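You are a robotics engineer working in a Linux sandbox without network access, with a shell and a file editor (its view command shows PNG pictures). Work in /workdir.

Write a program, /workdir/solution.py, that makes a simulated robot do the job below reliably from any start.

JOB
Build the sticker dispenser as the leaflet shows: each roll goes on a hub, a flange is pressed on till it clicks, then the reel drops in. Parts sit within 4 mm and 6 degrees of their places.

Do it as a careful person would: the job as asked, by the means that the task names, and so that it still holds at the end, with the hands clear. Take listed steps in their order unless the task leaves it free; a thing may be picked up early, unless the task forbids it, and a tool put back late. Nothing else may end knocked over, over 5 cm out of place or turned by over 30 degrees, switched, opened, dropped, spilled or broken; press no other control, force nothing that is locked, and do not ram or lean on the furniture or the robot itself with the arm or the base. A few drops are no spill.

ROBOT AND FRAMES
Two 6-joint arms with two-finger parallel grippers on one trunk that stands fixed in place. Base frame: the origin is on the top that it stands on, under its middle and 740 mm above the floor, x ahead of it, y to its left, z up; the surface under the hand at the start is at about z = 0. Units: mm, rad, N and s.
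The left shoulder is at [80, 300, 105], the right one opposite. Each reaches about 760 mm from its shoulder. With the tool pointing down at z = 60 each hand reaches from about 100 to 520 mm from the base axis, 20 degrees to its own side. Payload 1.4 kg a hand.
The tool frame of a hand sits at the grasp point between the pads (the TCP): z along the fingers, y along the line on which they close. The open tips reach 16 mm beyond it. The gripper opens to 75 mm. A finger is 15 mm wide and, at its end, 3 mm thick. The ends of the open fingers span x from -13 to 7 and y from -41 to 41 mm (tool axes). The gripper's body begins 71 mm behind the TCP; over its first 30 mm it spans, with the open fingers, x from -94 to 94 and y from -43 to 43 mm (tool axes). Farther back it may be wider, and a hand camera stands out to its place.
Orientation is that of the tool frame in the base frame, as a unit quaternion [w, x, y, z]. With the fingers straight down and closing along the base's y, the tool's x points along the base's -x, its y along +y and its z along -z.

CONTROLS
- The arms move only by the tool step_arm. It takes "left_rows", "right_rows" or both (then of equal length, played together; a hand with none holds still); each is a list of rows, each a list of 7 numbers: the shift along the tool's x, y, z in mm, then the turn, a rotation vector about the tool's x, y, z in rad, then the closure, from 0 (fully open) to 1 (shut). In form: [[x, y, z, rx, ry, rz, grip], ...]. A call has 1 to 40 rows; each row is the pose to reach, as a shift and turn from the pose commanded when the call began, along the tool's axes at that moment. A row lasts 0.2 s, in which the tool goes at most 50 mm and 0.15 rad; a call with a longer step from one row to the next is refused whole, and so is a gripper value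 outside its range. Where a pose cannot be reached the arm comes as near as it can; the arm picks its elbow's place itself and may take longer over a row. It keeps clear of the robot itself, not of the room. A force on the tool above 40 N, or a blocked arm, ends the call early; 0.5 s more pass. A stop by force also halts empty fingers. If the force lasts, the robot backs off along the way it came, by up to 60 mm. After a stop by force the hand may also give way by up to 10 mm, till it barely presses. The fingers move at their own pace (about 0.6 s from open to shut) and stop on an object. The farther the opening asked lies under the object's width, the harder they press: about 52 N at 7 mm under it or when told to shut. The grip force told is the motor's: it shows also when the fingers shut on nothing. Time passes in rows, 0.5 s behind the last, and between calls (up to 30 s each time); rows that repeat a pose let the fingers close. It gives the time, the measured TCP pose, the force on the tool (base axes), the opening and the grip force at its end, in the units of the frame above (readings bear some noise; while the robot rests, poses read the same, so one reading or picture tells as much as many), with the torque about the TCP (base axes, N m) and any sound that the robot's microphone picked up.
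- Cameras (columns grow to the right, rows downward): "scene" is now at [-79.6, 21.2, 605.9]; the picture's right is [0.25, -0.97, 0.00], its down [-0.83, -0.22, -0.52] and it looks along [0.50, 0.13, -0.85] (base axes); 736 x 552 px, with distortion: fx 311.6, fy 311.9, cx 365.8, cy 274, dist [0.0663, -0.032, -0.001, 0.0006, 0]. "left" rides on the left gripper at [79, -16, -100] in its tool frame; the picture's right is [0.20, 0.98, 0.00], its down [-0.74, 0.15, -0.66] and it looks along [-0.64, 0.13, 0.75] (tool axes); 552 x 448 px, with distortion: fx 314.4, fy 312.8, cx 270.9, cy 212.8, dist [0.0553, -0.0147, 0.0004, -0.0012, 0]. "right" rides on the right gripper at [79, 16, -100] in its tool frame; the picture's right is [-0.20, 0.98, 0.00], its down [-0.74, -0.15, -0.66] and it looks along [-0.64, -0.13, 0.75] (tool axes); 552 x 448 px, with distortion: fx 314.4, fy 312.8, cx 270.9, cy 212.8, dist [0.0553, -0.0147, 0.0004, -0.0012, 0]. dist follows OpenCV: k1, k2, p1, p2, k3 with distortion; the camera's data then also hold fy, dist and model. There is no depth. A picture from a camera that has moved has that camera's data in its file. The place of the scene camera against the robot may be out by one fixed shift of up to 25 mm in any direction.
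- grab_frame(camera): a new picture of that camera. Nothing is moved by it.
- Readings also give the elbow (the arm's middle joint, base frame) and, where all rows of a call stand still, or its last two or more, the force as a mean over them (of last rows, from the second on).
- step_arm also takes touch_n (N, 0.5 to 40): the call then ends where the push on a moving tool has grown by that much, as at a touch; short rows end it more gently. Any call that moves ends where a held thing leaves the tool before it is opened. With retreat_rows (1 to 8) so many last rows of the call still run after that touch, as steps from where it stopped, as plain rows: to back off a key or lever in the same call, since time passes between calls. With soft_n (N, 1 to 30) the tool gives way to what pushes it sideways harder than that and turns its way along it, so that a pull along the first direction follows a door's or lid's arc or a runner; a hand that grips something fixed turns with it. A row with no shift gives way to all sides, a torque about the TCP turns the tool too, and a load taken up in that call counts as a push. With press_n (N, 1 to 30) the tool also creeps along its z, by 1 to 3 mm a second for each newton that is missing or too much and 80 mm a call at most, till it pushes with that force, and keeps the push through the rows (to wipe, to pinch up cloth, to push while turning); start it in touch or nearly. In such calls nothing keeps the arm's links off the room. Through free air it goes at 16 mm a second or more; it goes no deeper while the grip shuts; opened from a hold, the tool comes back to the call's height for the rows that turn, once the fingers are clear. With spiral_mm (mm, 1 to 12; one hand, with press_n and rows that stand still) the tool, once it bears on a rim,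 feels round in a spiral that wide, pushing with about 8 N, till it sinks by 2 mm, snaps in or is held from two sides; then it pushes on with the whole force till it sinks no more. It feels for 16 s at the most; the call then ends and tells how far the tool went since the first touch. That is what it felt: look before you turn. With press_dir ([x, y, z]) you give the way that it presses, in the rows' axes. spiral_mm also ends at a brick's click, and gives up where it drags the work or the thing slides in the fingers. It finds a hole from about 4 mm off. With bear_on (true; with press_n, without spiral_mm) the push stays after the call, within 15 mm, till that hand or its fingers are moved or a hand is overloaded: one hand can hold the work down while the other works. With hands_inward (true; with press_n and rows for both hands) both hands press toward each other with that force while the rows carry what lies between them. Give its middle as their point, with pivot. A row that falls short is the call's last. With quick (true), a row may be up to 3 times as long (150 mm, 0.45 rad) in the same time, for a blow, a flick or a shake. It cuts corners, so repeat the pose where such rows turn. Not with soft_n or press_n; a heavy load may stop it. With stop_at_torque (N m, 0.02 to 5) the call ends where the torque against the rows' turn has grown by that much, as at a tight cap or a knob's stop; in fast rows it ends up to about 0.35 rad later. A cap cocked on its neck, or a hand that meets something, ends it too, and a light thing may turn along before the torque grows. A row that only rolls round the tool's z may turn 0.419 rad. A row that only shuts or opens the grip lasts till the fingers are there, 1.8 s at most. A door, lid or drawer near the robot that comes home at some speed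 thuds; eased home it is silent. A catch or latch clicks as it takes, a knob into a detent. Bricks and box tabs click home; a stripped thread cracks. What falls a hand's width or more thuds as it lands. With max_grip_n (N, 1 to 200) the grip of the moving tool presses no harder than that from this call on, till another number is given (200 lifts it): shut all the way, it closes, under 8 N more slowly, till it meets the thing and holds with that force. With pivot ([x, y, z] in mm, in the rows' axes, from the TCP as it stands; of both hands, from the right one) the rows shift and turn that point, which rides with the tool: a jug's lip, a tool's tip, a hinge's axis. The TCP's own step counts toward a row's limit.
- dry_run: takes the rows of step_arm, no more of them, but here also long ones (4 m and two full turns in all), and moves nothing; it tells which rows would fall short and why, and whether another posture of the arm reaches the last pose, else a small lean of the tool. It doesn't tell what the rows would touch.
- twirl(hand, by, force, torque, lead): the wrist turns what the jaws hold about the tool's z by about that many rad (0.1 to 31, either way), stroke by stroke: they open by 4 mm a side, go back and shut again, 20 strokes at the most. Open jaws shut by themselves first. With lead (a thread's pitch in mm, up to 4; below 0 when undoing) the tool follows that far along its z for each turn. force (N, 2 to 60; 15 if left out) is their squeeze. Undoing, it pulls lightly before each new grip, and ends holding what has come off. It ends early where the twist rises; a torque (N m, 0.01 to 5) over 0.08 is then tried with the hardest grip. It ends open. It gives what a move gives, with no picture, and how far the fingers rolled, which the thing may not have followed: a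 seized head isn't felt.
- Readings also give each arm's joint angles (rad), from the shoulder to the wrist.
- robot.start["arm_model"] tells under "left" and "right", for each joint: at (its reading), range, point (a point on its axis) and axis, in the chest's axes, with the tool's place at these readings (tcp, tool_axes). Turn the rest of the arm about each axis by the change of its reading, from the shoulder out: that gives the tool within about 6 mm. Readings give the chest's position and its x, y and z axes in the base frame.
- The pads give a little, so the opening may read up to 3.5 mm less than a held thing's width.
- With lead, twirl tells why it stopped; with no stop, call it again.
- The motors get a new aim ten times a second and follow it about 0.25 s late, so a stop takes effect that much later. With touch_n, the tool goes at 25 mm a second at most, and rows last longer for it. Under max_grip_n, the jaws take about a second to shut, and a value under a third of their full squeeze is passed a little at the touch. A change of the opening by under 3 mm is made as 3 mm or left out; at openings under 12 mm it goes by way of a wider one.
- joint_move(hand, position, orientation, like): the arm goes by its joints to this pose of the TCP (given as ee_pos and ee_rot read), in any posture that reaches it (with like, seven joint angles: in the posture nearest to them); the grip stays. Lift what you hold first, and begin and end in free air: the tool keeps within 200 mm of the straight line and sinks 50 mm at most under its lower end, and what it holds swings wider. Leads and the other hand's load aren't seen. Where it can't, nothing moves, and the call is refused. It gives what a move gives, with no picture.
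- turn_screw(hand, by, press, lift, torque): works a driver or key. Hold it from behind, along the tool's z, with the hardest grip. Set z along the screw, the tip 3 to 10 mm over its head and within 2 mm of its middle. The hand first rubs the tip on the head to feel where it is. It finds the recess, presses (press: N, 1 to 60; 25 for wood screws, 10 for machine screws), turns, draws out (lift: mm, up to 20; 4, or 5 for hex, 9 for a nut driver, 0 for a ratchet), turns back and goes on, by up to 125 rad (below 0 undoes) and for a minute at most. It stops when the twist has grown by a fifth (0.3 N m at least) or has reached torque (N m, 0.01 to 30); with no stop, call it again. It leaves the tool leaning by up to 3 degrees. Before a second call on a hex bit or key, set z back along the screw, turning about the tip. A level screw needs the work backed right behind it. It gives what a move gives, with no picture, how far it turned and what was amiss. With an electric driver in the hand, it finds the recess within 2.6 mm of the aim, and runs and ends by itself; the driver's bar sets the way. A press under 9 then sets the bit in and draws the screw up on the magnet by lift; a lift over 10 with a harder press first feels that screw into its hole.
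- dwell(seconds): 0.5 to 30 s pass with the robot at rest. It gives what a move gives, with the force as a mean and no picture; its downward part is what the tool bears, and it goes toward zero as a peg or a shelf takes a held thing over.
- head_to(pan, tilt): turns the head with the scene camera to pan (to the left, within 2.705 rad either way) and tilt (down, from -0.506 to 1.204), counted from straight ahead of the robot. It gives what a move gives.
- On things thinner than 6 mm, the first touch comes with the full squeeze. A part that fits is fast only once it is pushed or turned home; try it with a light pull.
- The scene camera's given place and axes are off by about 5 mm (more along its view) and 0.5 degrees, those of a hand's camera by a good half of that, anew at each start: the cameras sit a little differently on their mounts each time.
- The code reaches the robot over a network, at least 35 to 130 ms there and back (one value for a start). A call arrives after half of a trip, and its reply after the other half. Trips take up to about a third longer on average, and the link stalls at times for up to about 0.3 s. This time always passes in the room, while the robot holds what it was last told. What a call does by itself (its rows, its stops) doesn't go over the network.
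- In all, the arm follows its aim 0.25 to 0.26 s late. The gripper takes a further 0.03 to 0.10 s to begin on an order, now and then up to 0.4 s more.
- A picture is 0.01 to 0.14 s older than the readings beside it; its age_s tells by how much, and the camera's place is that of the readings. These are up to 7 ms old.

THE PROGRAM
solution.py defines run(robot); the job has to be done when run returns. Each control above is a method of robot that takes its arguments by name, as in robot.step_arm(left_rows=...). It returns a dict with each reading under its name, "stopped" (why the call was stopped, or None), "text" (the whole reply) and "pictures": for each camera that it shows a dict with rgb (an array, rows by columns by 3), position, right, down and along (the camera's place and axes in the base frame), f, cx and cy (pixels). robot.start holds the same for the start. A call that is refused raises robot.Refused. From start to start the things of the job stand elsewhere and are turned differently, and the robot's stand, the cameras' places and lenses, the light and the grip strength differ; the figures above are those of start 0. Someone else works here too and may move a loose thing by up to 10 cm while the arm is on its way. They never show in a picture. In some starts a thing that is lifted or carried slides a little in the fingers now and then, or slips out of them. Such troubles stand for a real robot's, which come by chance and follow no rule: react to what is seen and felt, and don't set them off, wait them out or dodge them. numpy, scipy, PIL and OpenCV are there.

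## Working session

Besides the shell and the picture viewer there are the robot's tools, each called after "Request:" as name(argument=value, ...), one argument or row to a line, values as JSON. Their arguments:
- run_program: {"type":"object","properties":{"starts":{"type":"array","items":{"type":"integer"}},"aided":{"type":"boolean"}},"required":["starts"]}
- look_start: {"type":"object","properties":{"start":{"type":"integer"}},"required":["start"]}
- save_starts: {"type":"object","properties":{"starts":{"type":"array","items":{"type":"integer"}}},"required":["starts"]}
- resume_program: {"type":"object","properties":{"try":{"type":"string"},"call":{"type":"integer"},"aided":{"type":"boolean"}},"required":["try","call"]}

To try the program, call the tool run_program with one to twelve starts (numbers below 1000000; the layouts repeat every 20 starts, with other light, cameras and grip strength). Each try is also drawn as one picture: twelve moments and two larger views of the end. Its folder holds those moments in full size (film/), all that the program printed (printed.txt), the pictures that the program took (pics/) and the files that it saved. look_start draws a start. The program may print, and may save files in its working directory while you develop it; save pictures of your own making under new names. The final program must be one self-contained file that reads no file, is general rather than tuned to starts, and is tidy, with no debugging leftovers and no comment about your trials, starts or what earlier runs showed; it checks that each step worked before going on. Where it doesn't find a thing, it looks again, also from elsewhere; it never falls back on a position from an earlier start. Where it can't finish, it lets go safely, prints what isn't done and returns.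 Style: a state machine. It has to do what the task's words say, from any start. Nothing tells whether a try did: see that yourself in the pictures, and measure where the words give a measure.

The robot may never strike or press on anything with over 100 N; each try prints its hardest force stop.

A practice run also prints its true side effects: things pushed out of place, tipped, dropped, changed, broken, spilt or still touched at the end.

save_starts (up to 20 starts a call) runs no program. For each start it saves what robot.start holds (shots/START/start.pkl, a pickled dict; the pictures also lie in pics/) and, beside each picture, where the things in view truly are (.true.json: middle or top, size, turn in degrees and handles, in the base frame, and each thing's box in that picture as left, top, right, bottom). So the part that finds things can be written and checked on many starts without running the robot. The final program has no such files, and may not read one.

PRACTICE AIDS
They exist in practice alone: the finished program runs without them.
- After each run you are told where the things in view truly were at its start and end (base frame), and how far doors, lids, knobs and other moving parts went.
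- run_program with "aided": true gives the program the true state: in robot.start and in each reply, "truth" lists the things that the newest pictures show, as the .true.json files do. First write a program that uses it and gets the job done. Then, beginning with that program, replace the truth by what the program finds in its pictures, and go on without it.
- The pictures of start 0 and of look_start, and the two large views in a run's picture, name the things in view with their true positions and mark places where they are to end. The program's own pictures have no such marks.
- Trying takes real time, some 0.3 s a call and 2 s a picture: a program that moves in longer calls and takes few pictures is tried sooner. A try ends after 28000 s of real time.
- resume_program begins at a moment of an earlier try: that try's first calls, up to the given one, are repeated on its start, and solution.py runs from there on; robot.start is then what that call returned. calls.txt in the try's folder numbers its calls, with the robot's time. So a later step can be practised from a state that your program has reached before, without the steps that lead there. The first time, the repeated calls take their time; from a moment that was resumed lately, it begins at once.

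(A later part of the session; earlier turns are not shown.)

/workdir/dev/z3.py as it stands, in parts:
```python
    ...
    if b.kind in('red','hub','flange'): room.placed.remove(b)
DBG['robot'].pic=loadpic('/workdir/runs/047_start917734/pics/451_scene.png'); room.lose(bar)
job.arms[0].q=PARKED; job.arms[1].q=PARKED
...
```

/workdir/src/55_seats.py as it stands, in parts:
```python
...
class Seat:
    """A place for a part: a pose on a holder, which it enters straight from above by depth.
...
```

Request:
run_program(
  starts=[750014,750015,750016,750017,750018,750019,750020,750021,750022,750023,750024,750025],
)

```text
start 750014: the program ran to its end; ended at 603 s after 347 calls; force stops 0; side effects: none; picture: runs/060_start750014/film.png
truly, at the start (base frame, mm): dispenser base middle [375.0, 130.0, 52.0], turned -90.0 degrees; side cheek middle [440.0, 330.0, 49.0], turned 180.0 degrees; reel hub middle [375.0, 322.0, 53.0], turned 162.0 degrees; yellow sticker roll middle [510.0, -142.0, 27.0], turned 24.0 degrees; side cheek middle [440.0, -70.0, 49.0], turned 180.0 degrees; reel hub middle [366.0, -57.0, 53.0], turned 37.0 degrees; red sticker roll middle [261.0, 302.0, 30.0], turned -123.0 degrees; peel bar middle [254.0, 130.0, 23.0], turned -90.0 degrees; reel flange middle [229.0, 528.0, 6.0], turned -29.0 degrees; reel flange middle [197.0, -219.0, 11.0], turned 61.0 degrees; yellow t-shirt middle [329.0, -428.0, 32.0], its own corners (two of the hem, then the upper outer ends) [[325.0, -349.0, 1.0], [333.0, -421.0, 1.0], [231.0, -477.0, 1.0], [406.0, -373.0, 1.0]], the middle of its top edge [307.0, -512.0, 5.0], 20% lying open; green work board middle [355.0, 130.0, 12.0], turned -90.0 degrees; sticker dispenser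 leaflet middle [631.0, 134.0, 133.0], turned -91.0 degrees; duster middle [282.0, 695.0, 20.0], its own corners [[341.0, 718.0, 1.0], [401.0, 663.0, 24.0], [206.0, 648.0, 1.0], [282.0, 795.0, 1.0]], 23% lying open
truly, at the end (base frame, mm): dispenser base middle [375.0, 130.0, 52.0], turned -90.0 degrees; side cheek middle [375.0, 217.0, 55.0], turned -90.0 degrees; reel hub middle [394.0, 83.0, 74.0], turned 0.0 degrees; yellow sticker roll middle [392.0, 178.0, 73.0], turned 0.0 degrees; side cheek middle [375.0, 43.0, 55.0], turned -90.0 degrees; reel hub middle [392.0, 177.0, 74.0], turned 0.0 degrees; red sticker roll middle [393.0, 84.0, 73.0], turned 0.0 degrees; peel bar middle [344.0, 129.0, 49.0], turned -90.0 degrees; reel flange middle [393.0, 55.0, 74.0], turned 0.0 degrees; reel flange middle [392.0, 205.0, 74.0], turned -180.0 degrees; duster middle [282.0, 695.0, 20.0], its own corners [[341.0, 718.0, 1.0], [401.0, 663.0, 24.0], [206.0, 648.0, 1.0], [282.0, 795.0, 1.0]], 23% lying open; yellow t-shirt middle [329.0, -428.0, 32.0], its own corners (two of the hem, then the upper outer ends) [[325.0, -349.0, 1.0], [333.0, -421.0, 1.0], [231.0, -477.0, 1.0], [406.0, -373.0, 1.0]], the middle of its top edge [307.0, -512.0, 5.0], 20% lying open
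The dispenser is built.

start 750015: the program ran to its end; ended at 547 s after 334 calls; force stops 0; side effects: none; picture: runs/060_start750015/film.png
truly, at the start (base frame, mm): dispenser base middle [347.0, 50.0, 52.0], turned 3.0 degrees; side cheek middle [390.0, 280.0, 49.0], turned 180.0 degrees; reel hub middle [330.0, 236.0, 53.0], turned -139.0 degrees; yellow sticker roll middle [361.0, -285.0, 26.0], turned 104.0 degrees; side cheek middle [390.0, -120.0, 49.0], turned 180.0 degrees; reel hub middle [285.0, -105.0, 55.0], turned 90.0 degrees; red sticker roll middle [307.0, 452.0, 21.0], turned 8.0 degrees; peel bar middle [204.0, 80.0, 23.0], turned -90.0 degrees; reel flange middle [244.0, 352.0, 15.0], turned 90.0 degrees; reel flange middle [198.0, -204.0, 15.0], turned 45.0 degrees; yellow t-shirt middle [279.0, -478.0, 32.0], its own corners (two of the hem, then the upper outer ends) [[275.0, -399.0, 1.0], [283.0, -471.0, 1.0], [181.0, -527.0, 1.0], [356.0, -423.0, 1.0]], the middle of its top edge [257.0, -562.0, 5.0], 20% lying open; green work board middle [305.0, 80.0, 12.0], turned -90.0 degrees; sticker dispenser leaflet middle [576.0, 71.0, 133.0], turned -91.0 degrees; duster middle [232.0, 645.0, 20.0], its own corners [[291.0, 668.0, 1.0], [351.0, 613.0, 24.0], [156.0, 598.0, 1.0], [232.0, 745.0, 1.0]], 23% lying open
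truly, at the end (base frame, mm): dispenser base middle [347.0, 50.0, 52.0], turned 3.0 degrees; side cheek middle [260.0, 45.0, 55.0], turned 4.0 degrees; reel hub middle [392.0, 70.0, 74.0], turned -87.0 degrees; yellow sticker roll middle [300.0, 65.0, 73.0], turned -86.0 degrees; side cheek middle [434.0, 55.0, 55.0], turned 3.0 degrees; reel hub middle [299.0, 65.0, 74.0], turned 94.0 degrees; red sticker roll middle [392.0, 70.0, 73.0], turned -87.0 degrees; peel bar middle [349.0, 21.0, 49.0], turned -176.0 degrees; reel flange middle [420.0, 72.0, 74.0], turned 93.0 degrees; reel flange middle [271.0, 63.0, 74.0], turned 94.0 degrees; yellow t-shirt middle [279.0, -478.0, 32.0], its own corners (two of the hem, then the upper outer ends) [[275.0, -399.0, 1.0], [283.0, -471.0, 1.0], [181.0, -527.0, 1.0], [356.0, -423.0, 1.0]], the middle of its top edge [257.0, -562.0, 5.0], 20% lying open
The dispenser is built.

start 750016: the program ran to its end; ended at 565 s after 341 calls; force stops 0; side effects: none; picture: runs/060_start750016/film.png
truly, at the start (base frame, mm): dispenser base middle [375.0, -220.0, 52.0], turned -90.0 degrees; side cheek middle [440.0, -20.0, 49.0], turned 180.0 degrees; reel hub middle [335.0, -35.0, 55.0], turned 90.0 degrees; yellow sticker roll middle [424.0, -557.0, 30.0], turned 39.0 degrees; side cheek middle [440.0, -420.0, 49.0], turned 180.0 degrees; reel hub middle [359.0, -440.0, 53.0], turned 132.0 degrees; red sticker roll middle [364.0, 137.0, 27.0], turned 80.0 degrees; peel bar middle [254.0, -220.0, 23.0], turned -90.0 degrees; reel flange middle [245.0, 75.0, 15.0], turned -178.0 degrees; reel flange middle [212.0, -423.0, 14.0], turned 11.0 degrees; duster middle [282.0, 345.0, 20.0], its own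 corners [[341.0, 368.0, 1.0], [401.0, 313.0, 24.0], [206.0, 298.0, 1.0], [282.0, 445.0, 1.0]], 23% lying open; yellow t-shirt middle [329.0, -778.0, 32.0], its own corners (two of the hem, then the upper outer ends) [[325.0, -699.0, 1.0], [333.0, -771.0, 1.0], [231.0, -827.0, 1.0], [406.0, -723.0, 1.0]], the middle of its top edge [307.0, -862.0, 5.0], 20% lying open; green work board middle [355.0, -220.0, 12.0], turned -90.0 degrees
truly, at the end (base frame, mm): dispenser base middle [375.0, -220.0, 52.0], turned -90.0 degrees; side cheek middle [375.0, -307.0, 55.0], turned -90.0 degrees; reel hub middle [393.0, -174.0, 74.0], turned 0.0 degrees; yellow sticker roll middle [392.0, -175.0, 73.0], turned 0.0 degrees; side cheek middle [375.0, -133.0, 55.0], turned -90.0 degrees; reel hub middle [393.0, -267.0, 74.0], turned -180.0 degrees; red sticker roll middle [394.0, -267.0, 73.0], turned 0.0 degrees; peel bar middle [345.0, -221.0, 49.0], turned -90.0 degrees; reel flange middle [393.0, -146.0, 74.0], turned 0.0 degrees; reel flange middle [393.0, -295.0, 74.0], turned -180.0 degrees; yellow t-shirt middle [329.0, -778.0, 32.0], its own corners (two of the hem, then the upper outer ends) [[325.0, -699.0, 1.0], [333.0, -771.0, 1.0], [231.0, -827.0, 1.0], [406.0, -723.0, 1.0]], the middle of its top edge [307.0, -862.0, 5.0], 20% lying open; duster middle [282.0, 345.0, 20.0], its own corners [[341.0, 368.0, 1.0], [401.0, 313.0, 24.0], [206.0, 298.0, 1.0], [282.0, 445.0, 1.0]], 23% lying open
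The dispenser is built.

start 750017: the program ran to its end; ended at 467 s after 307 calls; force stops 0; side effects: none; picture: runs/060_start750017/film.png
truly, at the start (base frame, mm): dispenser base middle [366.0, 6.0, 52.0], turned 89.0 degrees; side cheek middle [440.0, 230.0, 49.0], turned 180.0 degrees; reel hub middle [331.0, 182.0, 53.0], turned -105.0 degrees; yellow sticker roll middle [404.0, -266.0, 30.0], turned 106.0 degrees; side cheek middle [440.0, -170.0, 49.0], turned 180.0 degrees; reel hub middle [335.0, -155.0, 55.0], turned 90.0 degrees; red sticker roll middle [447.0, 360.0, 30.0], turned 113.0 degrees; peel bar middle [254.0, 30.0, 23.0], turned -90.0 degrees; reel flange middle [208.0, 273.0, 13.0], turned -164.0 degrees; reel flange middle [238.0, -314.0, 14.0], turned -64.0 degrees; yellow t-shirt middle [329.0, -528.0, 32.0], its own corners (two of the hem, then the upper outer ends) [[325.0, -449.0, 1.0], [333.0, -521.0, 1.0], [231.0, -577.0, 1.0], [406.0, -473.0, 1.0]], the middle of its top edge [307.0, -612.0, 5.0], 20% lying open; green work board middle [355.0, 30.0, 12.0], turned -90.0 degrees; duster middle [282.0, 595.0, 20.0], its own corners [[341.0, 618.0, 1.0], [401.0, 563.0, 24.0], [206.0, 548.0, 1.0], [282.0, 695.0, 1.0]], 23% lying open; sticker dispenser leaflet middle [621.0, 41.0, 133.0], turned -93.0 degrees
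truly, at the end (base frame, mm): dispenser base middle [366.0, 6.0, 52.0], turned 89.0 degrees; side cheek middle [368.0, 93.0, 55.0], turned 89.0 degrees; reel hub middle [349.0, 54.0, 74.0], turned 179.0 degrees; yellow sticker roll middle [346.0, -39.0, 73.0], turned 179.0 degrees; side cheek middle [364.0, -81.0, 55.0], turned 89.0 degrees; reel hub middle [346.0, -40.0, 74.0], turned 179.0 degrees; red sticker roll middle [349.0, 54.0, 73.0], turned -1.0 degrees; peel bar middle [397.0, 5.0, 49.0], turned -91.0 degrees; reel flange middle [350.0, 82.0, 74.0], turned -1.0 degrees; reel flange middle [346.0, -68.0, 74.0], turned 179.0 degrees; duster middle [282.0, 595.0, 20.0], its own corners [[341.0, 618.0, 1.0], [401.0, 563.0, 24.0], [206.0, 548.0, 1.0], [282.0, 695.0, 1.0]], 23% lying open; yellow t-shirt middle [329.0, -528.0, 32.0], its own corners (two of the hem, then the upper outer ends) [[325.0, -449.0, 1.0], [333.0, -521.0, 1.0], [231.0, -577.0, 1.0], [406.0, -473.0, 1.0]], the middle of its top edge [307.0, -612.0, 5.0], 20% lying open
The dispenser is built.

start 750018: the program ran to its end; ended at 614 s after 390 calls; force stops 0; side effects: none; picture: runs/060_start750018/film.png
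truly, at the start (base frame, mm): dispenser base middle [398.0, 5.0, 52.0], turned -87.0 degrees; side cheek middle [440.0, 230.0, 49.0], turned 180.0 degrees; reel hub middle [385.0, 233.0, 53.0], turned -177.0 degrees; yellow sticker roll middle [468.0, -267.0, 30.0], turned -17.0 degrees; side cheek middle [440.0, -170.0, 49.0], turned 180.0 degrees; reel hub middle [376.0, -184.0, 53.0], turned 53.0 degrees; red sticker roll middle [462.0, 417.0, 21.0], turned 94.0 degrees; peel bar middle [254.0, 30.0, 23.0], turned -90.0 degrees; reel flange middle [234.0, 252.0, 15.0], turned 14.0 degrees; reel flange middle [194.0, -225.0, 11.0], turned 47.0 degrees; yellow t-shirt middle [329.0, -528.0, 32.0], its own corners (two of the hem, then the upper outer ends) [[325.0, -449.0, 1.0], [333.0, -521.0, 1.0], [231.0, -577.0, 1.0], [406.0, -473.0, 1.0]], the middle of its top edge [307.0, -612.0, 5.0], 20% lying open; green work board middle [355.0, 30.0, 12.0], turned -90.0 degrees; duster middle [282.0, 595.0, 20.0], its own corners [[341.0, 618.0, 1.0], [401.0, 563.0, 24.0], [206.0, 548.0, 1.0], [282.0, 695.0, 1.0]], 23% lying open; sticker dispenser leaflet middle [628.0, 19.0, 133.0], turned -89.0 degrees
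truly, at the end (base frame, mm): dispenser base middle [398.0, 5.0, 52.0], turned -87.0 degrees; side cheek middle [394.0, 92.0, 55.0], turned -87.0 degrees; reel hub middle [418.0, -41.0, 74.0], turned 2.0 degrees; yellow sticker roll middle [413.0, 51.0, 73.0], turned -177.0 degrees; side cheek middle [403.0, -82.0, 55.0], turned -87.0 degrees; reel hub middle [413.0, 52.0, 74.0], turned -177.0 degrees; red sticker roll middle [419.0, -41.0, 73.0], turned -178.0 degrees; peel bar middle [368.0, 4.0, 49.0], turned -87.0 degrees; reel flange middle [420.0, -69.0, 74.0], turned -178.0 degrees; reel flange middle [412.0, 80.0, 74.0], turned 3.0 degrees; duster middle [282.0, 595.0, 20.0], its own corners [[341.0, 618.0, 1.0], [401.0, 563.0, 24.0], [206.0, 548.0, 1.0], [282.0, 695.0, 1.0]], 23% lying open; yellow t-shirt middle [329.0, -528.0, 32.0], its own corners (two of the hem, then the upper outer ends) [[325.0, -449.0, 1.0], [333.0, -521.0, 1.0], [231.0, -577.0, 1.0], [406.0, -473.0, 1.0]], the middle of its top edge [307.0, -612.0, 5.0], 20% lying open
The dispenser is built.

start 750019: the program ran to its end; ended at 533 s after 314 calls; force stops 0; side effects: none; picture: runs/060_start750019/film.png
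truly, at the start (base frame, mm): dispenser base middle [389.0, 127.0, 52.0], turned -63.0 degrees; side cheek middle [440.0, 330.0, 49.0], turned 180.0 degrees; reel hub middle [335.0, 315.0, 55.0], turned 90.0 degrees; yellow sticker roll middle [441.0, -280.0, 21.0], turned 169.0 degrees; side cheek middle [440.0, -70.0, 49.0], turned 180.0 degrees; reel hub middle [335.0, -55.0, 55.0], turned 90.0 degrees; red sticker roll middle [443.0, 512.0, 21.0], turned 89.0 degrees; peel bar middle [254.0, 130.0, 23.0], turned -90.0 degrees; reel flange middle [224.0, 392.0, 15.0], turned -52.0 degrees; reel flange middle [124.0, -145.0, 6.0], turned 119.0 degrees; yellow t-shirt middle [329.0, -428.0, 32.0], its own corners (two of the hem, then the upper outer ends) [[325.0, -349.0, 1.0], [333.0, -421.0, 1.0], [231.0, -477.0, 1.0], [406.0, -373.0, 1.0]], the middle of its top edge [307.0, -512.0, 5.0], 20% lying open; green work board middle [355.0, 130.0, 12.0], turned -90.0 degrees; sticker dispenser leaflet middle [628.0, 89.0, 133.0], turned -92.0 degrees; duster middle [282.0, 695.0, 20.0], its own corners [[341.0, 718.0, 1.0], [401.0, 663.0, 24.0], [206.0, 648.0, 1.0], [282.0, 795.0, 1.0]], 23% lying open
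truly, at the end (base frame, mm): dispenser base middle [389.0, 127.0, 52.0], turned -63.0 degrees; side cheek middle [349.0, 204.0, 55.0], turned -63.0 degrees; reel hub middle [427.0, 93.0, 74.0], turned -153.0 degrees; yellow sticker roll middle [384.0, 175.0, 73.0], turned 28.0 degrees; side cheek middle [429.0, 50.0, 55.0], turned -63.0 degrees; reel hub middle [384.0, 176.0, 74.0], turned -152.0 degrees; red sticker roll middle [427.0, 94.0, 73.0], turned -153.0 degrees; peel bar middle [362.0, 113.0, 49.0], turned -63.0 degrees; reel flange middle [440.0, 68.0, 74.0], turned 27.0 degrees; reel flange middle [371.0, 201.0, 74.0], turned -152.0 degrees; duster middle [282.0, 695.0, 20.0], its own corners [[341.0, 718.0, 1.0], [401.0, 663.0, 24.0], [206.0, 648.0, 1.0], [282.0, 795.0, 1.0]], 23% lying open; yellow t-shirt middle [329.0, -428.0, 32.0], its own corners (two of the hem, then the upper outer ends) [[325.0, -349.0, 1.0], [333.0, -421.0, 1.0], [231.0, -477.0, 1.0], [406.0, -373.0, 1.0]], the middle of its top edge [307.0, -512.0, 5.0], 20% lying open
The dispenser is built.

start 750020: the program ran to its end; ended at 606 s after 400 calls; force stops 0; side effects: none; picture: runs/060_start750020/film.png
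truly, at the start (base frame, mm): dispenser base middle [375.0, 130.0, 52.0], turned -90.0 degrees; side cheek middle [440.0, 330.0, 49.0], turned 180.0 degrees; reel hub middle [335.0, 315.0, 55.0], turned 90.0 degrees; yellow sticker roll middle [372.0, -219.0, 28.0], turned 35.0 degrees; side cheek middle [440.0, -70.0, 49.0], turned 180.0 degrees; reel hub middle [384.0, -82.0, 53.0], turned -92.0 degrees; red sticker roll middle [393.0, 481.0, 28.0], turned -145.0 degrees; peel bar middle [254.0, 130.0, 23.0], turned -90.0 degrees; reel flange middle [199.0, 389.0, 12.0], turned -93.0 degrees; reel flange middle [168.0, -232.0, 6.0], turned -104.0 degrees; yellow t-shirt middle [329.0, -428.0, 32.0], its own corners (two of the hem, then the upper outer ends) [[325.0, -349.0, 1.0], [333.0, -421.0, 1.0], [231.0, -477.0, 1.0], [406.0, -373.0, 1.0]], the middle of its top edge [307.0, -512.0, 5.0], 20% lying open; green work board middle [355.0, 130.0, 12.0], turned -90.0 degrees; sticker dispenser leaflet middle [615.0, 27.0, 133.0], turned -88.0 degrees; duster middle [282.0, 695.0, 20.0], its own corners [[341.0, 718.0, 1.0], [401.0, 663.0, 24.0], [206.0, 648.0, 1.0], [282.0, 795.0, 1.0]], 23% lying open
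truly, at the end (base frame, mm): dispenser base middle [375.0, 130.0, 52.0], turned -90.0 degrees; side cheek middle [375.0, 217.0, 55.0], turned -90.0 degrees; reel hub middle [393.0, 84.0, 74.0], turned -180.0 degrees; yellow sticker roll middle [392.0, 177.0, 73.0], turned 180.0 degrees; side cheek middle [375.0, 43.0, 55.0], turned -90.0 degrees; reel hub middle [392.0, 177.0, 74.0], turned 0.0 degrees; red sticker roll middle [393.0, 84.0, 73.0], turned 0.0 degrees; peel bar middle [345.0, 131.0, 49.0], turned -90.0 degrees; reel flange middle [392.0, 205.0, 74.0], turned 0.0 degrees; reel flange middle [393.0, 56.0, 74.0], turned 0.0 degrees; yellow t-shirt middle [329.0, -428.0, 32.0], its own corners (two of the hem, then the upper outer ends) [[325.0, -349.0, 1.0], [333.0, -421.0, 1.0], [231.0, -477.0, 1.0], [406.0, -373.0, 1.0]], the middle of its top edge [307.0, -512.0, 5.0], 20% lying open
The dispenser is built.

start 750021: the program ran to its end; ended at 1225 s after 888 calls; force stops 0; side effects: none; picture: runs/060_start750021/film.png
truly, at the start (base frame, mm): dispenser base middle [374.0, 102.0, 52.0], turned 91.0 degrees; side cheek middle [440.0, 330.0, 49.0], turned -180.0 degrees; reel hub middle [389.0, 289.0, 46.0], turned 174.0 degrees; yellow sticker roll middle [406.0, -226.0, 27.0], turned 24.0 degrees; side cheek middle [440.0, -70.0, 49.0], turned 180.0 degrees; reel hub middle [377.0, -88.0, 53.0], turned -8.0 degrees; red sticker roll middle [414.0, 424.0, 30.0], turned -99.0 degrees; peel bar middle [254.0, 130.0, 23.0], turned -90.0 degrees; reel flange middle [269.0, 525.0, 6.0], turned 16.0 degrees; reel flange middle [88.0, -125.0, 6.0], turned 152.0 degrees; yellow t-shirt middle [329.0, -428.0, 32.0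], its own corners (two of the hem, then the upper outer ends) [[325.0, -349.0, 1.0], [333.0, -421.0, 1.0], [231.0, -477.0, 1.0], [406.0, -373.0, 1.0]], the middle of its top edge [307.0, -512.0, 5.0], 20% lying open; green work board middle [355.0, 130.0, 12.0], turned -90.0 degrees; sticker dispenser leaflet middle [613.0, 163.0, 133.0], turned -89.0 degrees; duster middle [282.0, 695.0, 20.0], its own corners [[341.0, 718.0, 1.0], [401.0, 663.0, 24.0], [206.0, 648.0, 1.0], [282.0, 795.0, 1.0]], 23% lying open
truly, at the end (base frame, mm): dispenser base middle [374.0, 102.0, 52.0], turned 91.0 degrees; side cheek middle [373.0, 189.0, 55.0], turned 91.0 degrees; reel hub middle [355.0, 149.0, 74.0], turned 1.0 degrees; yellow sticker roll middle [356.0, 56.0, 73.0], turned -179.0 degrees; side cheek middle [375.0, 15.0, 55.0], turned 91.0 degrees; reel hub middle [356.0, 55.0, 74.0], turned -179.0 degrees; red sticker roll middle [355.0, 149.0, 73.0], turned 1.0 degrees; peel bar middle [404.0, 103.0, 49.0], turned -89.0 degrees; reel flange middle [355.0, 177.0, 74.0], turned -179.0 degrees; reel flange middle [357.0, 27.0, 74.0], turned -179.0 degrees; yellow t-shirt middle [329.0, -428.0, 32.0], its own corners (two of the hem, then the upper outer ends) [[325.0, -349.0, 1.0], [333.0, -421.0, 1.0], [231.0, -477.0, 1.0], [406.0, -373.0, 1.0]], the middle of its top edge [307.0, -512.0, 5.0], 20% lying open
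Trouble with cheek 2: the load has slipped in the fingers.
The dispenser is built.

start 750022: the program ran to its end; ended at 624 s after 376 calls; force stops 0; side effects: none; picture: runs/060_start750022/film.png
truly, at the start (base frame, mm): dispenser base middle [325.0, -220.0, 52.0], turned -90.0 degrees; side cheek middle [390.0, -20.0, 49.0], turned -180.0 degrees; reel hub middle [334.0, -16.0, 53.0], turned -162.0 degrees; side cheek middle [390.0, -420.0, 49.0], turned -180.0 degrees; reel hub middle [299.0, -324.0, 42.0], turned 1.0 degrees; red sticker roll middle [200.0, -65.0, 30.0], turned -117.0 degrees; peel bar middle [204.0, -220.0, 23.0], turned -90.0 degrees; reel flange middle [244.0, 190.0, 6.0], turned -90.0 degrees; reel flange middle [203.0, -590.0, 6.0], turned -65.0 degrees; green work board middle [305.0, -220.0, 12.0], turned -90.0 degrees; sticker dispenser leaflet middle [558.0, -195.0, 133.0], turned -90.0 degrees; duster middle [232.0, 345.0, 20.0], its own corners [[291.0, 368.0, 1.0], [351.0, 313.0, 24.0], [156.0, 298.0, 1.0], [232.0, 445.0, 1.0]], 23% lying open
truly, at the end (base frame, mm): dispenser base middle [325.0, -220.0, 52.0], turned -90.0 degrees; side cheek middle [325.0, -307.0, 55.0], turned -90.0 degrees; reel hub middle [344.0, -174.0, 74.0], turned 0.0 degrees; yellow sticker roll middle [343.0, -175.0, 73.0], turned -180.0 degrees; side cheek middle [325.0, -133.0, 55.0], turned -90.0 degrees; reel hub middle [343.0, -268.0, 74.0], turned 180.0 degrees; red sticker roll middle [343.0, -267.0, 73.0], turned 0.0 degrees; peel bar middle [295.0, -220.0, 49.0], turned -90.0 degrees; reel flange middle [343.0, -296.0, 74.0], turned 0.0 degrees; reel flange middle [344.0, -146.0, 74.0], turned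 -180.0 degrees; yellow t-shirt middle [279.0, -778.0, 32.0], its own corners (two of the hem, then the upper outer ends) [[275.0, -699.0, 1.0], [283.0, -771.0, 1.0], [181.0, -827.0, 1.0], [356.0, -723.0, 1.0]], the middle of its top edge [257.0, -862.0, 5.0], 20% lying open; duster middle [232.0, 345.0, 20.0], its own corners [[291.0, 368.0, 1.0], [351.0, 313.0, 24.0], [156.0, 298.0, 1.0], [232.0, 445.0, 1.0]], 23% lying open
The dispenser is built.

start 750023: the program ran to its end; ended at 489 s after 300 calls; force stops 0; side effects: none; picture: runs/060_start750023/film.png
truly, at the start (base frame, mm): dispenser base middle [390.0, 221.0, 52.0], turned -70.0 degrees; side cheek middle [440.0, 430.0, 49.0], turned 180.0 degrees; reel hub middle [335.0, 415.0, 55.0], turned 90.0 degrees; yellow sticker roll middle [396.0, -105.0, 30.0], turned 165.0 degrees; side cheek middle [440.0, 30.0, 49.0], turned 180.0 degrees; reel hub middle [335.0, 45.0, 55.0], turned 90.0 degrees; red sticker roll middle [453.0, 557.0, 30.0], turned -63.0 degrees; peel bar middle [254.0, 230.0, 23.0], turned -90.0 degrees; reel flange middle [57.0, 481.0, 6.0], turned -171.0 degrees; reel flange middle [133.0, 16.0, 6.0], turned -41.0 degrees; yellow t-shirt middle [329.0, -328.0, 32.0], its own corners (two of the hem, then the upper outer ends) [[325.0, -249.0, 1.0], [333.0, -321.0, 1.0], [231.0, -377.0, 1.0], [406.0, -273.0, 1.0]], the middle of its top edge [307.0, -412.0, 5.0], 20% lying open; duster middle [282.0, 795.0, 20.0], its own corners [[341.0, 818.0, 1.0], [401.0, 763.0, 24.0], [206.0, 748.0, 1.0], [282.0, 895.0, 1.0]], 23% lying open; green work board middle [355.0, 230.0, 12.0], turned -90.0 degrees
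truly, at the end (base frame, mm): dispenser base middle [390.0, 221.0, 52.0], turned -70.0 degrees; side cheek middle [361.0, 303.0, 55.0], turned -70.0 degrees; reel hub middle [391.0, 272.0, 74.0], turned -160.0 degrees; yellow sticker roll middle [391.0, 272.0, 73.0], turned 20.0 degrees; side cheek middle [419.0, 139.0, 55.0], turned -70.0 degrees; reel hub middle [423.0, 183.0, 74.0], turned 20.0 degrees; red sticker roll middle [424.0, 183.0, 73.0], turned 20.0 degrees; peel bar middle [361.0, 211.0, 49.0], turned -70.0 degrees; reel flange middle [382.0, 298.0, 74.0], turned 20.0 degrees; reel flange middle [433.0, 156.0, 74.0], turned -160.0 degrees; duster middle [282.0, 795.0, 20.0], its own corners [[341.0, 818.0, 1.0], [401.0, 763.0, 24.0], [206.0, 748.0, 1.0], [282.0, 895.0, 1.0]], 23% lying open; yellow t-shirt middle [329.0, -328.0, 32.0], its own corners (two of the hem, then the upper outer ends) [[325.0, -249.0, 1.0], [333.0, -321.0, 1.0], [231.0, -377.0, 1.0], [406.0, -273.0, 1.0]], the middle of its top edge [307.0, -412.0, 5.0], 20% lying open
The dispenser is built.

start 750024: the program ran to its end; ended at 521 s after 323 calls; force stops 0; side effects: none; picture: runs/060_start750024/film.png
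truly, at the start (base frame, mm): dispenser base middle [375.0, 230.0, 52.0], turned -90.0 degrees; side cheek middle [440.0, 430.0, 49.0], turned 180.0 degrees; reel hub middle [335.0, 415.0, 55.0], turned 90.0 degrees; yellow sticker roll middle [330.0, -92.0, 30.0], turned -140.0 degrees; side cheek middle [440.0, 30.0, 49.0], turned 180.0 degrees; reel hub middle [335.0, 45.0, 55.0], turned 90.0 degrees; red sticker roll middle [381.0, 530.0, 30.0], turned 117.0 degrees; peel bar middle [254.0, 230.0, 23.0], turned -90.0 degrees; reel flange middle [129.0, 463.0, 6.0], turned -167.0 degrees; reel flange middle [208.0, -41.0, 13.0], turned -117.0 degrees; yellow t-shirt middle [329.0, -328.0, 32.0], its own corners (two of the hem, then the upper outer ends) [[325.0, -249.0, 1.0], [333.0, -321.0, 1.0], [231.0, -377.0, 1.0], [406.0, -273.0, 1.0]], the middle of its top edge [307.0, -412.0, 5.0], 20% lying open; green work board middle [355.0, 230.0, 12.0], turned -90.0 degrees; sticker dispenser leaflet middle [631.0, 241.0, 133.0], turned -91.0 degrees
truly, at the end (base frame, mm): dispenser base middle [375.0, 230.0, 52.0], turned -90.0 degrees; side cheek middle [375.0, 143.0, 55.0], turned -90.0 degrees; reel hub middle [394.0, 276.0, 74.0], turned 180.0 degrees; yellow sticker roll middle [394.0, 275.0, 73.0], turned 0.0 degrees; side cheek middle [375.0, 317.0, 55.0], turned -90.0 degrees; reel hub middle [393.0, 183.0, 74.0], turned 179.0 degrees; red sticker roll middle [393.0, 182.0, 73.0], turned 179.0 degrees; peel bar middle [344.0, 231.0, 49.0], turned -90.0 degrees; reel flange middle [393.0, 155.0, 74.0], turned 179.0 degrees; reel flange middle [394.0, 304.0, 74.0], turned 180.0 degrees; duster middle [282.0, 795.0, 20.0], its own corners [[341.0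, 818.0, 1.0], [401.0, 763.0, 24.0], [206.0, 748.0, 1.0], [282.0, 895.0, 1.0]], 23% lying open; yellow t-shirt middle [329.0, -328.0, 32.0], its own corners (two of the hem, then the upper outer ends) [[325.0, -249.0, 1.0], [333.0, -321.0, 1.0], [231.0, -377.0, 1.0], [406.0, -273.0, 1.0]], the middle of its top edge [307.0, -412.0, 5.0], 20% lying open
Trouble with the yellow roll: the load has slipped in the fingers.
The dispenser is built.

start 750025: the program ran to its end; ended at 681 s after 420 calls; force stops 0; side effects: none; picture: runs/060_start750025/film.png
truly, at the start (base frame, mm): dispenser base middle [375.0, 30.0, 52.0], turned -90.0 degrees; side cheek middle [440.0, 230.0, 49.0], turned 180.0 degrees; reel hub middle [335.0, 215.0, 55.0], turned 90.0 degrees; yellow sticker roll middle [507.0, -239.0, 27.0], turned 153.0 degrees; side cheek middle [440.0, -170.0, 49.0], turned 180.0 degrees; reel hub middle [412.0, -141.0, 44.0], turned -82.0 degrees; red sticker roll middle [261.0, 186.0, 30.0], turned -98.0 degrees; peel bar middle [254.0, 30.0, 23.0], turned -90.0 degrees; reel flange middle [263.0, 367.0, 15.0], turned -34.0 degrees; reel flange middle [246.0, -201.0, 15.0], turned -119.0 degrees; yellow t-shirt middle [329.0, -528.0, 32.0], its own corners (two of the hem, then the upper outer ends) [[325.0, -449.0, 1.0], [333.0, -521.0, 1.0], [231.0, -577.0, 1.0], [406.0, -473.0, 1.0]], the middle of its top edge [307.0, -612.0, 5.0], 20% lying open; green work board middle [355.0, 30.0, 12.0], turned -90.0 degrees; sticker dispenser leaflet middle [618.0, 45.0, 133.0], turned -92.0 degrees; duster middle [282.0, 595.0, 20.0], its own corners [[341.0, 618.0, 1.0], [401.0, 563.0, 24.0], [206.0, 548.0, 1.0], [282.0, 695.0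, 1.0]], 23% lying open
truly, at the end (base frame, mm): dispenser base middle [375.0, 30.0, 52.0], turned -90.0 degrees; side cheek middle [375.0, 117.0, 55.0], turned -90.0 degrees; reel hub middle [393.0, 77.0, 74.0], turned -179.0 degrees; yellow sticker roll middle [393.0, 77.0, 73.0], turned 1.0 degrees; side cheek middle [375.0, -57.0, 55.0], turned -90.0 degrees; reel hub middle [393.0, -18.0, 74.0], turned 180.0 degrees; red sticker roll middle [393.0, -17.0, 73.0], turned 180.0 degrees; peel bar middle [344.0, 30.0, 49.0], turned -90.0 degrees; reel flange middle [393.0, 105.0, 74.0], turned -179.0 degrees; reel flange middle [393.0, -46.0, 74.0], turned 180.0 degrees; duster middle [282.0, 595.0, 20.0], its own corners [[341.0, 618.0, 1.0], [401.0, 563.0, 24.0], [206.0, 548.0, 1.0], [282.0, 695.0, 1.0]], 23% lying open; yellow t-shirt middle [329.0, -528.0, 32.0], its own corners (two of the hem, then the upper outer ends) [[325.0, -449.0, 1.0], [333.0, -521.0, 1.0], [231.0, -577.0, 1.0], [406.0, -473.0, 1.0]], the middle of its top edge [307.0, -612.0, 5.0], 20% lying open
Trouble with cheek 1: the load has slipped in the fingers.
Trouble with the red reel: the load has slipped in the fingers.
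The dispenser is built.
```

View /workdir/runs/060_start750021/film.png

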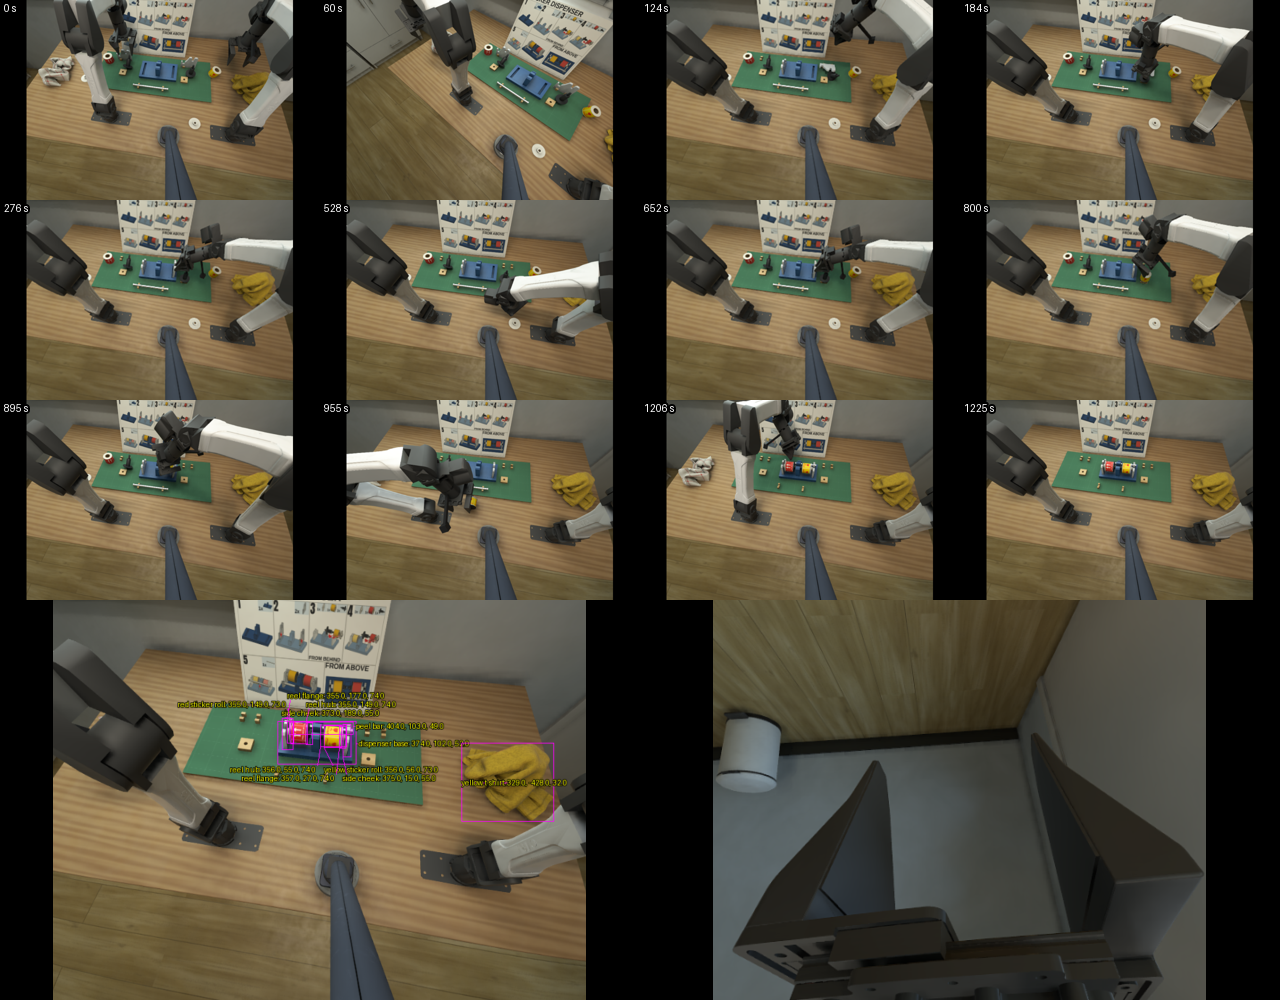

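```bash
cd /workdir
awk '{printf "%s%s", substr($4,1,1)=="s"?"m":substr($4,1,1), ($1%40==0?"|"$1"@"int($2)"\n":"")}' runs/060_start750021/calls.txt; echo; ls runs/060_start750021/pics | grep scene.png | sed 's/_scene.png//' | tr '\n' ' '
```

```text
mmmjmjgmgmgmmgmgmhghghgmggmgmgmmmmgmgmgg|40@90
mgmmmmmggmmgmmmmgmdmjggmggmgmmmmmgmgmgmm|80@171
mgmgmmmmmggmggmggmgmmmmmgmgmggmgmmggmgmm|120@235
mmgmmgmgmmmgmgmmmmgmgmgmmmmgmmmgmgmmmmgm|160@287
gmmmmgmgmmmmgmmmgmgmgmmmmgmgmmmgmgmgmmmm|200@326
gmmgmgmmgmgmmmmgmgmmgmmgmmgmgmmgmmmgmgmm|240@374
gmgmgmgmmggmgmmmmmgmgmgmmmgmgmmmmgmmmgmg|280@420
mmmgmgmmmmgmmgmgmmmmgmgmmmmgmmmgmgmmgmgm|320@462
mmmgmgmmmmgmgmgmmmmgmmgmgmmmgmgmmmmgmgmm|360@503
mmgmmgmgmmgmggmgmmggmgmmmmgmgmgmmmgmmmgm|400@555
mmgmmmgmgmmmmgmgmgmmmmgmgmmmmgmmmgmgmmmm|440@593
gmmgmgmmmmgmgmmgmgmmmmgmgmmmmgmgmgmmmmgm|480@635
gmmgmgmmmgmgmgmmmmgmgmmgmggmgmmggmmgmgmg|520@695
mmmmgmgmgmgmgmmggmgmmmmmmmgmgmgmmmgmgmgm|560@749
mmmmggmmgmmmmgmgmggmgmmmmmggmgmmmmgmgmgm|600@818
gmmmgmgmmmmmmmmmmggmgmmmmgmgmgmgmmmgmmgm|640@878
gmmmmmgmggmggmggmmgmmmmmmmgmgmgmmgmgmgmm|680@950
gmggmgmgmmmmmmmgmgmgmmmgmgmmmmmggmgmgmmm|720@1004
mmgmgmgmmmgmgmmmmgmgmmmmmggmgmgmgmmmmmmm|760@1048
gmgmgmmmgmgmmmmmggmgmgmmmmmmmgmgmgmmmgmg|800@1094
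mmmmmmmmmggmgmgmmmmmmgmmgmgmmmgmmmgmgmmm|840@1155
mmgmggmgmgmgmmmmmmmgmgmgmmmgmgmmgmgmmmmm|880@1204
ggmgmggm
000 009 025 027 029 032 060 076 077 081 109 112 115 135 279 413 550 575 605 628 659 691 694 697 726 755 789 820 853 888 924 929 
```

```bash
cd /workdir; ls runs/060_start750021/pics | grep "right.png" | sed 's/_right.png//' | awk '$1>76 && $1<200' | tr '\n' ' '; python3 - <<'E'
import cv2,numpy as np,glob,os
fs=sorted(int(os.path.basename(f)[:3]) for f in glob.glob('runs/060_start750021/pics/*_right.png'))
pick=[min(fs,key=lambda k:abs(k-n)) for n in (86,100,140,150,156,162,175,300,440)]
ims=[]
for n in pick:
    im=cv2.imread('runs/060_start750021/pics/%03d_right.png'%n); cv2.putText(im,str(n),(5,18),0,0.55,(0,255,255),2); ims.append(im)
cv2.imwrite('pics/a.png',np.vstack([np.hstack(ims[k:k+3]) for k in (0,3,6)]))
E
```

```text
080 083 090 093 095 099 102 108 111 114 117 123 126 128 129 131 134 137 143 147 149 153 155 161 163 165 170 175 177 182 184 190 192 197 
```

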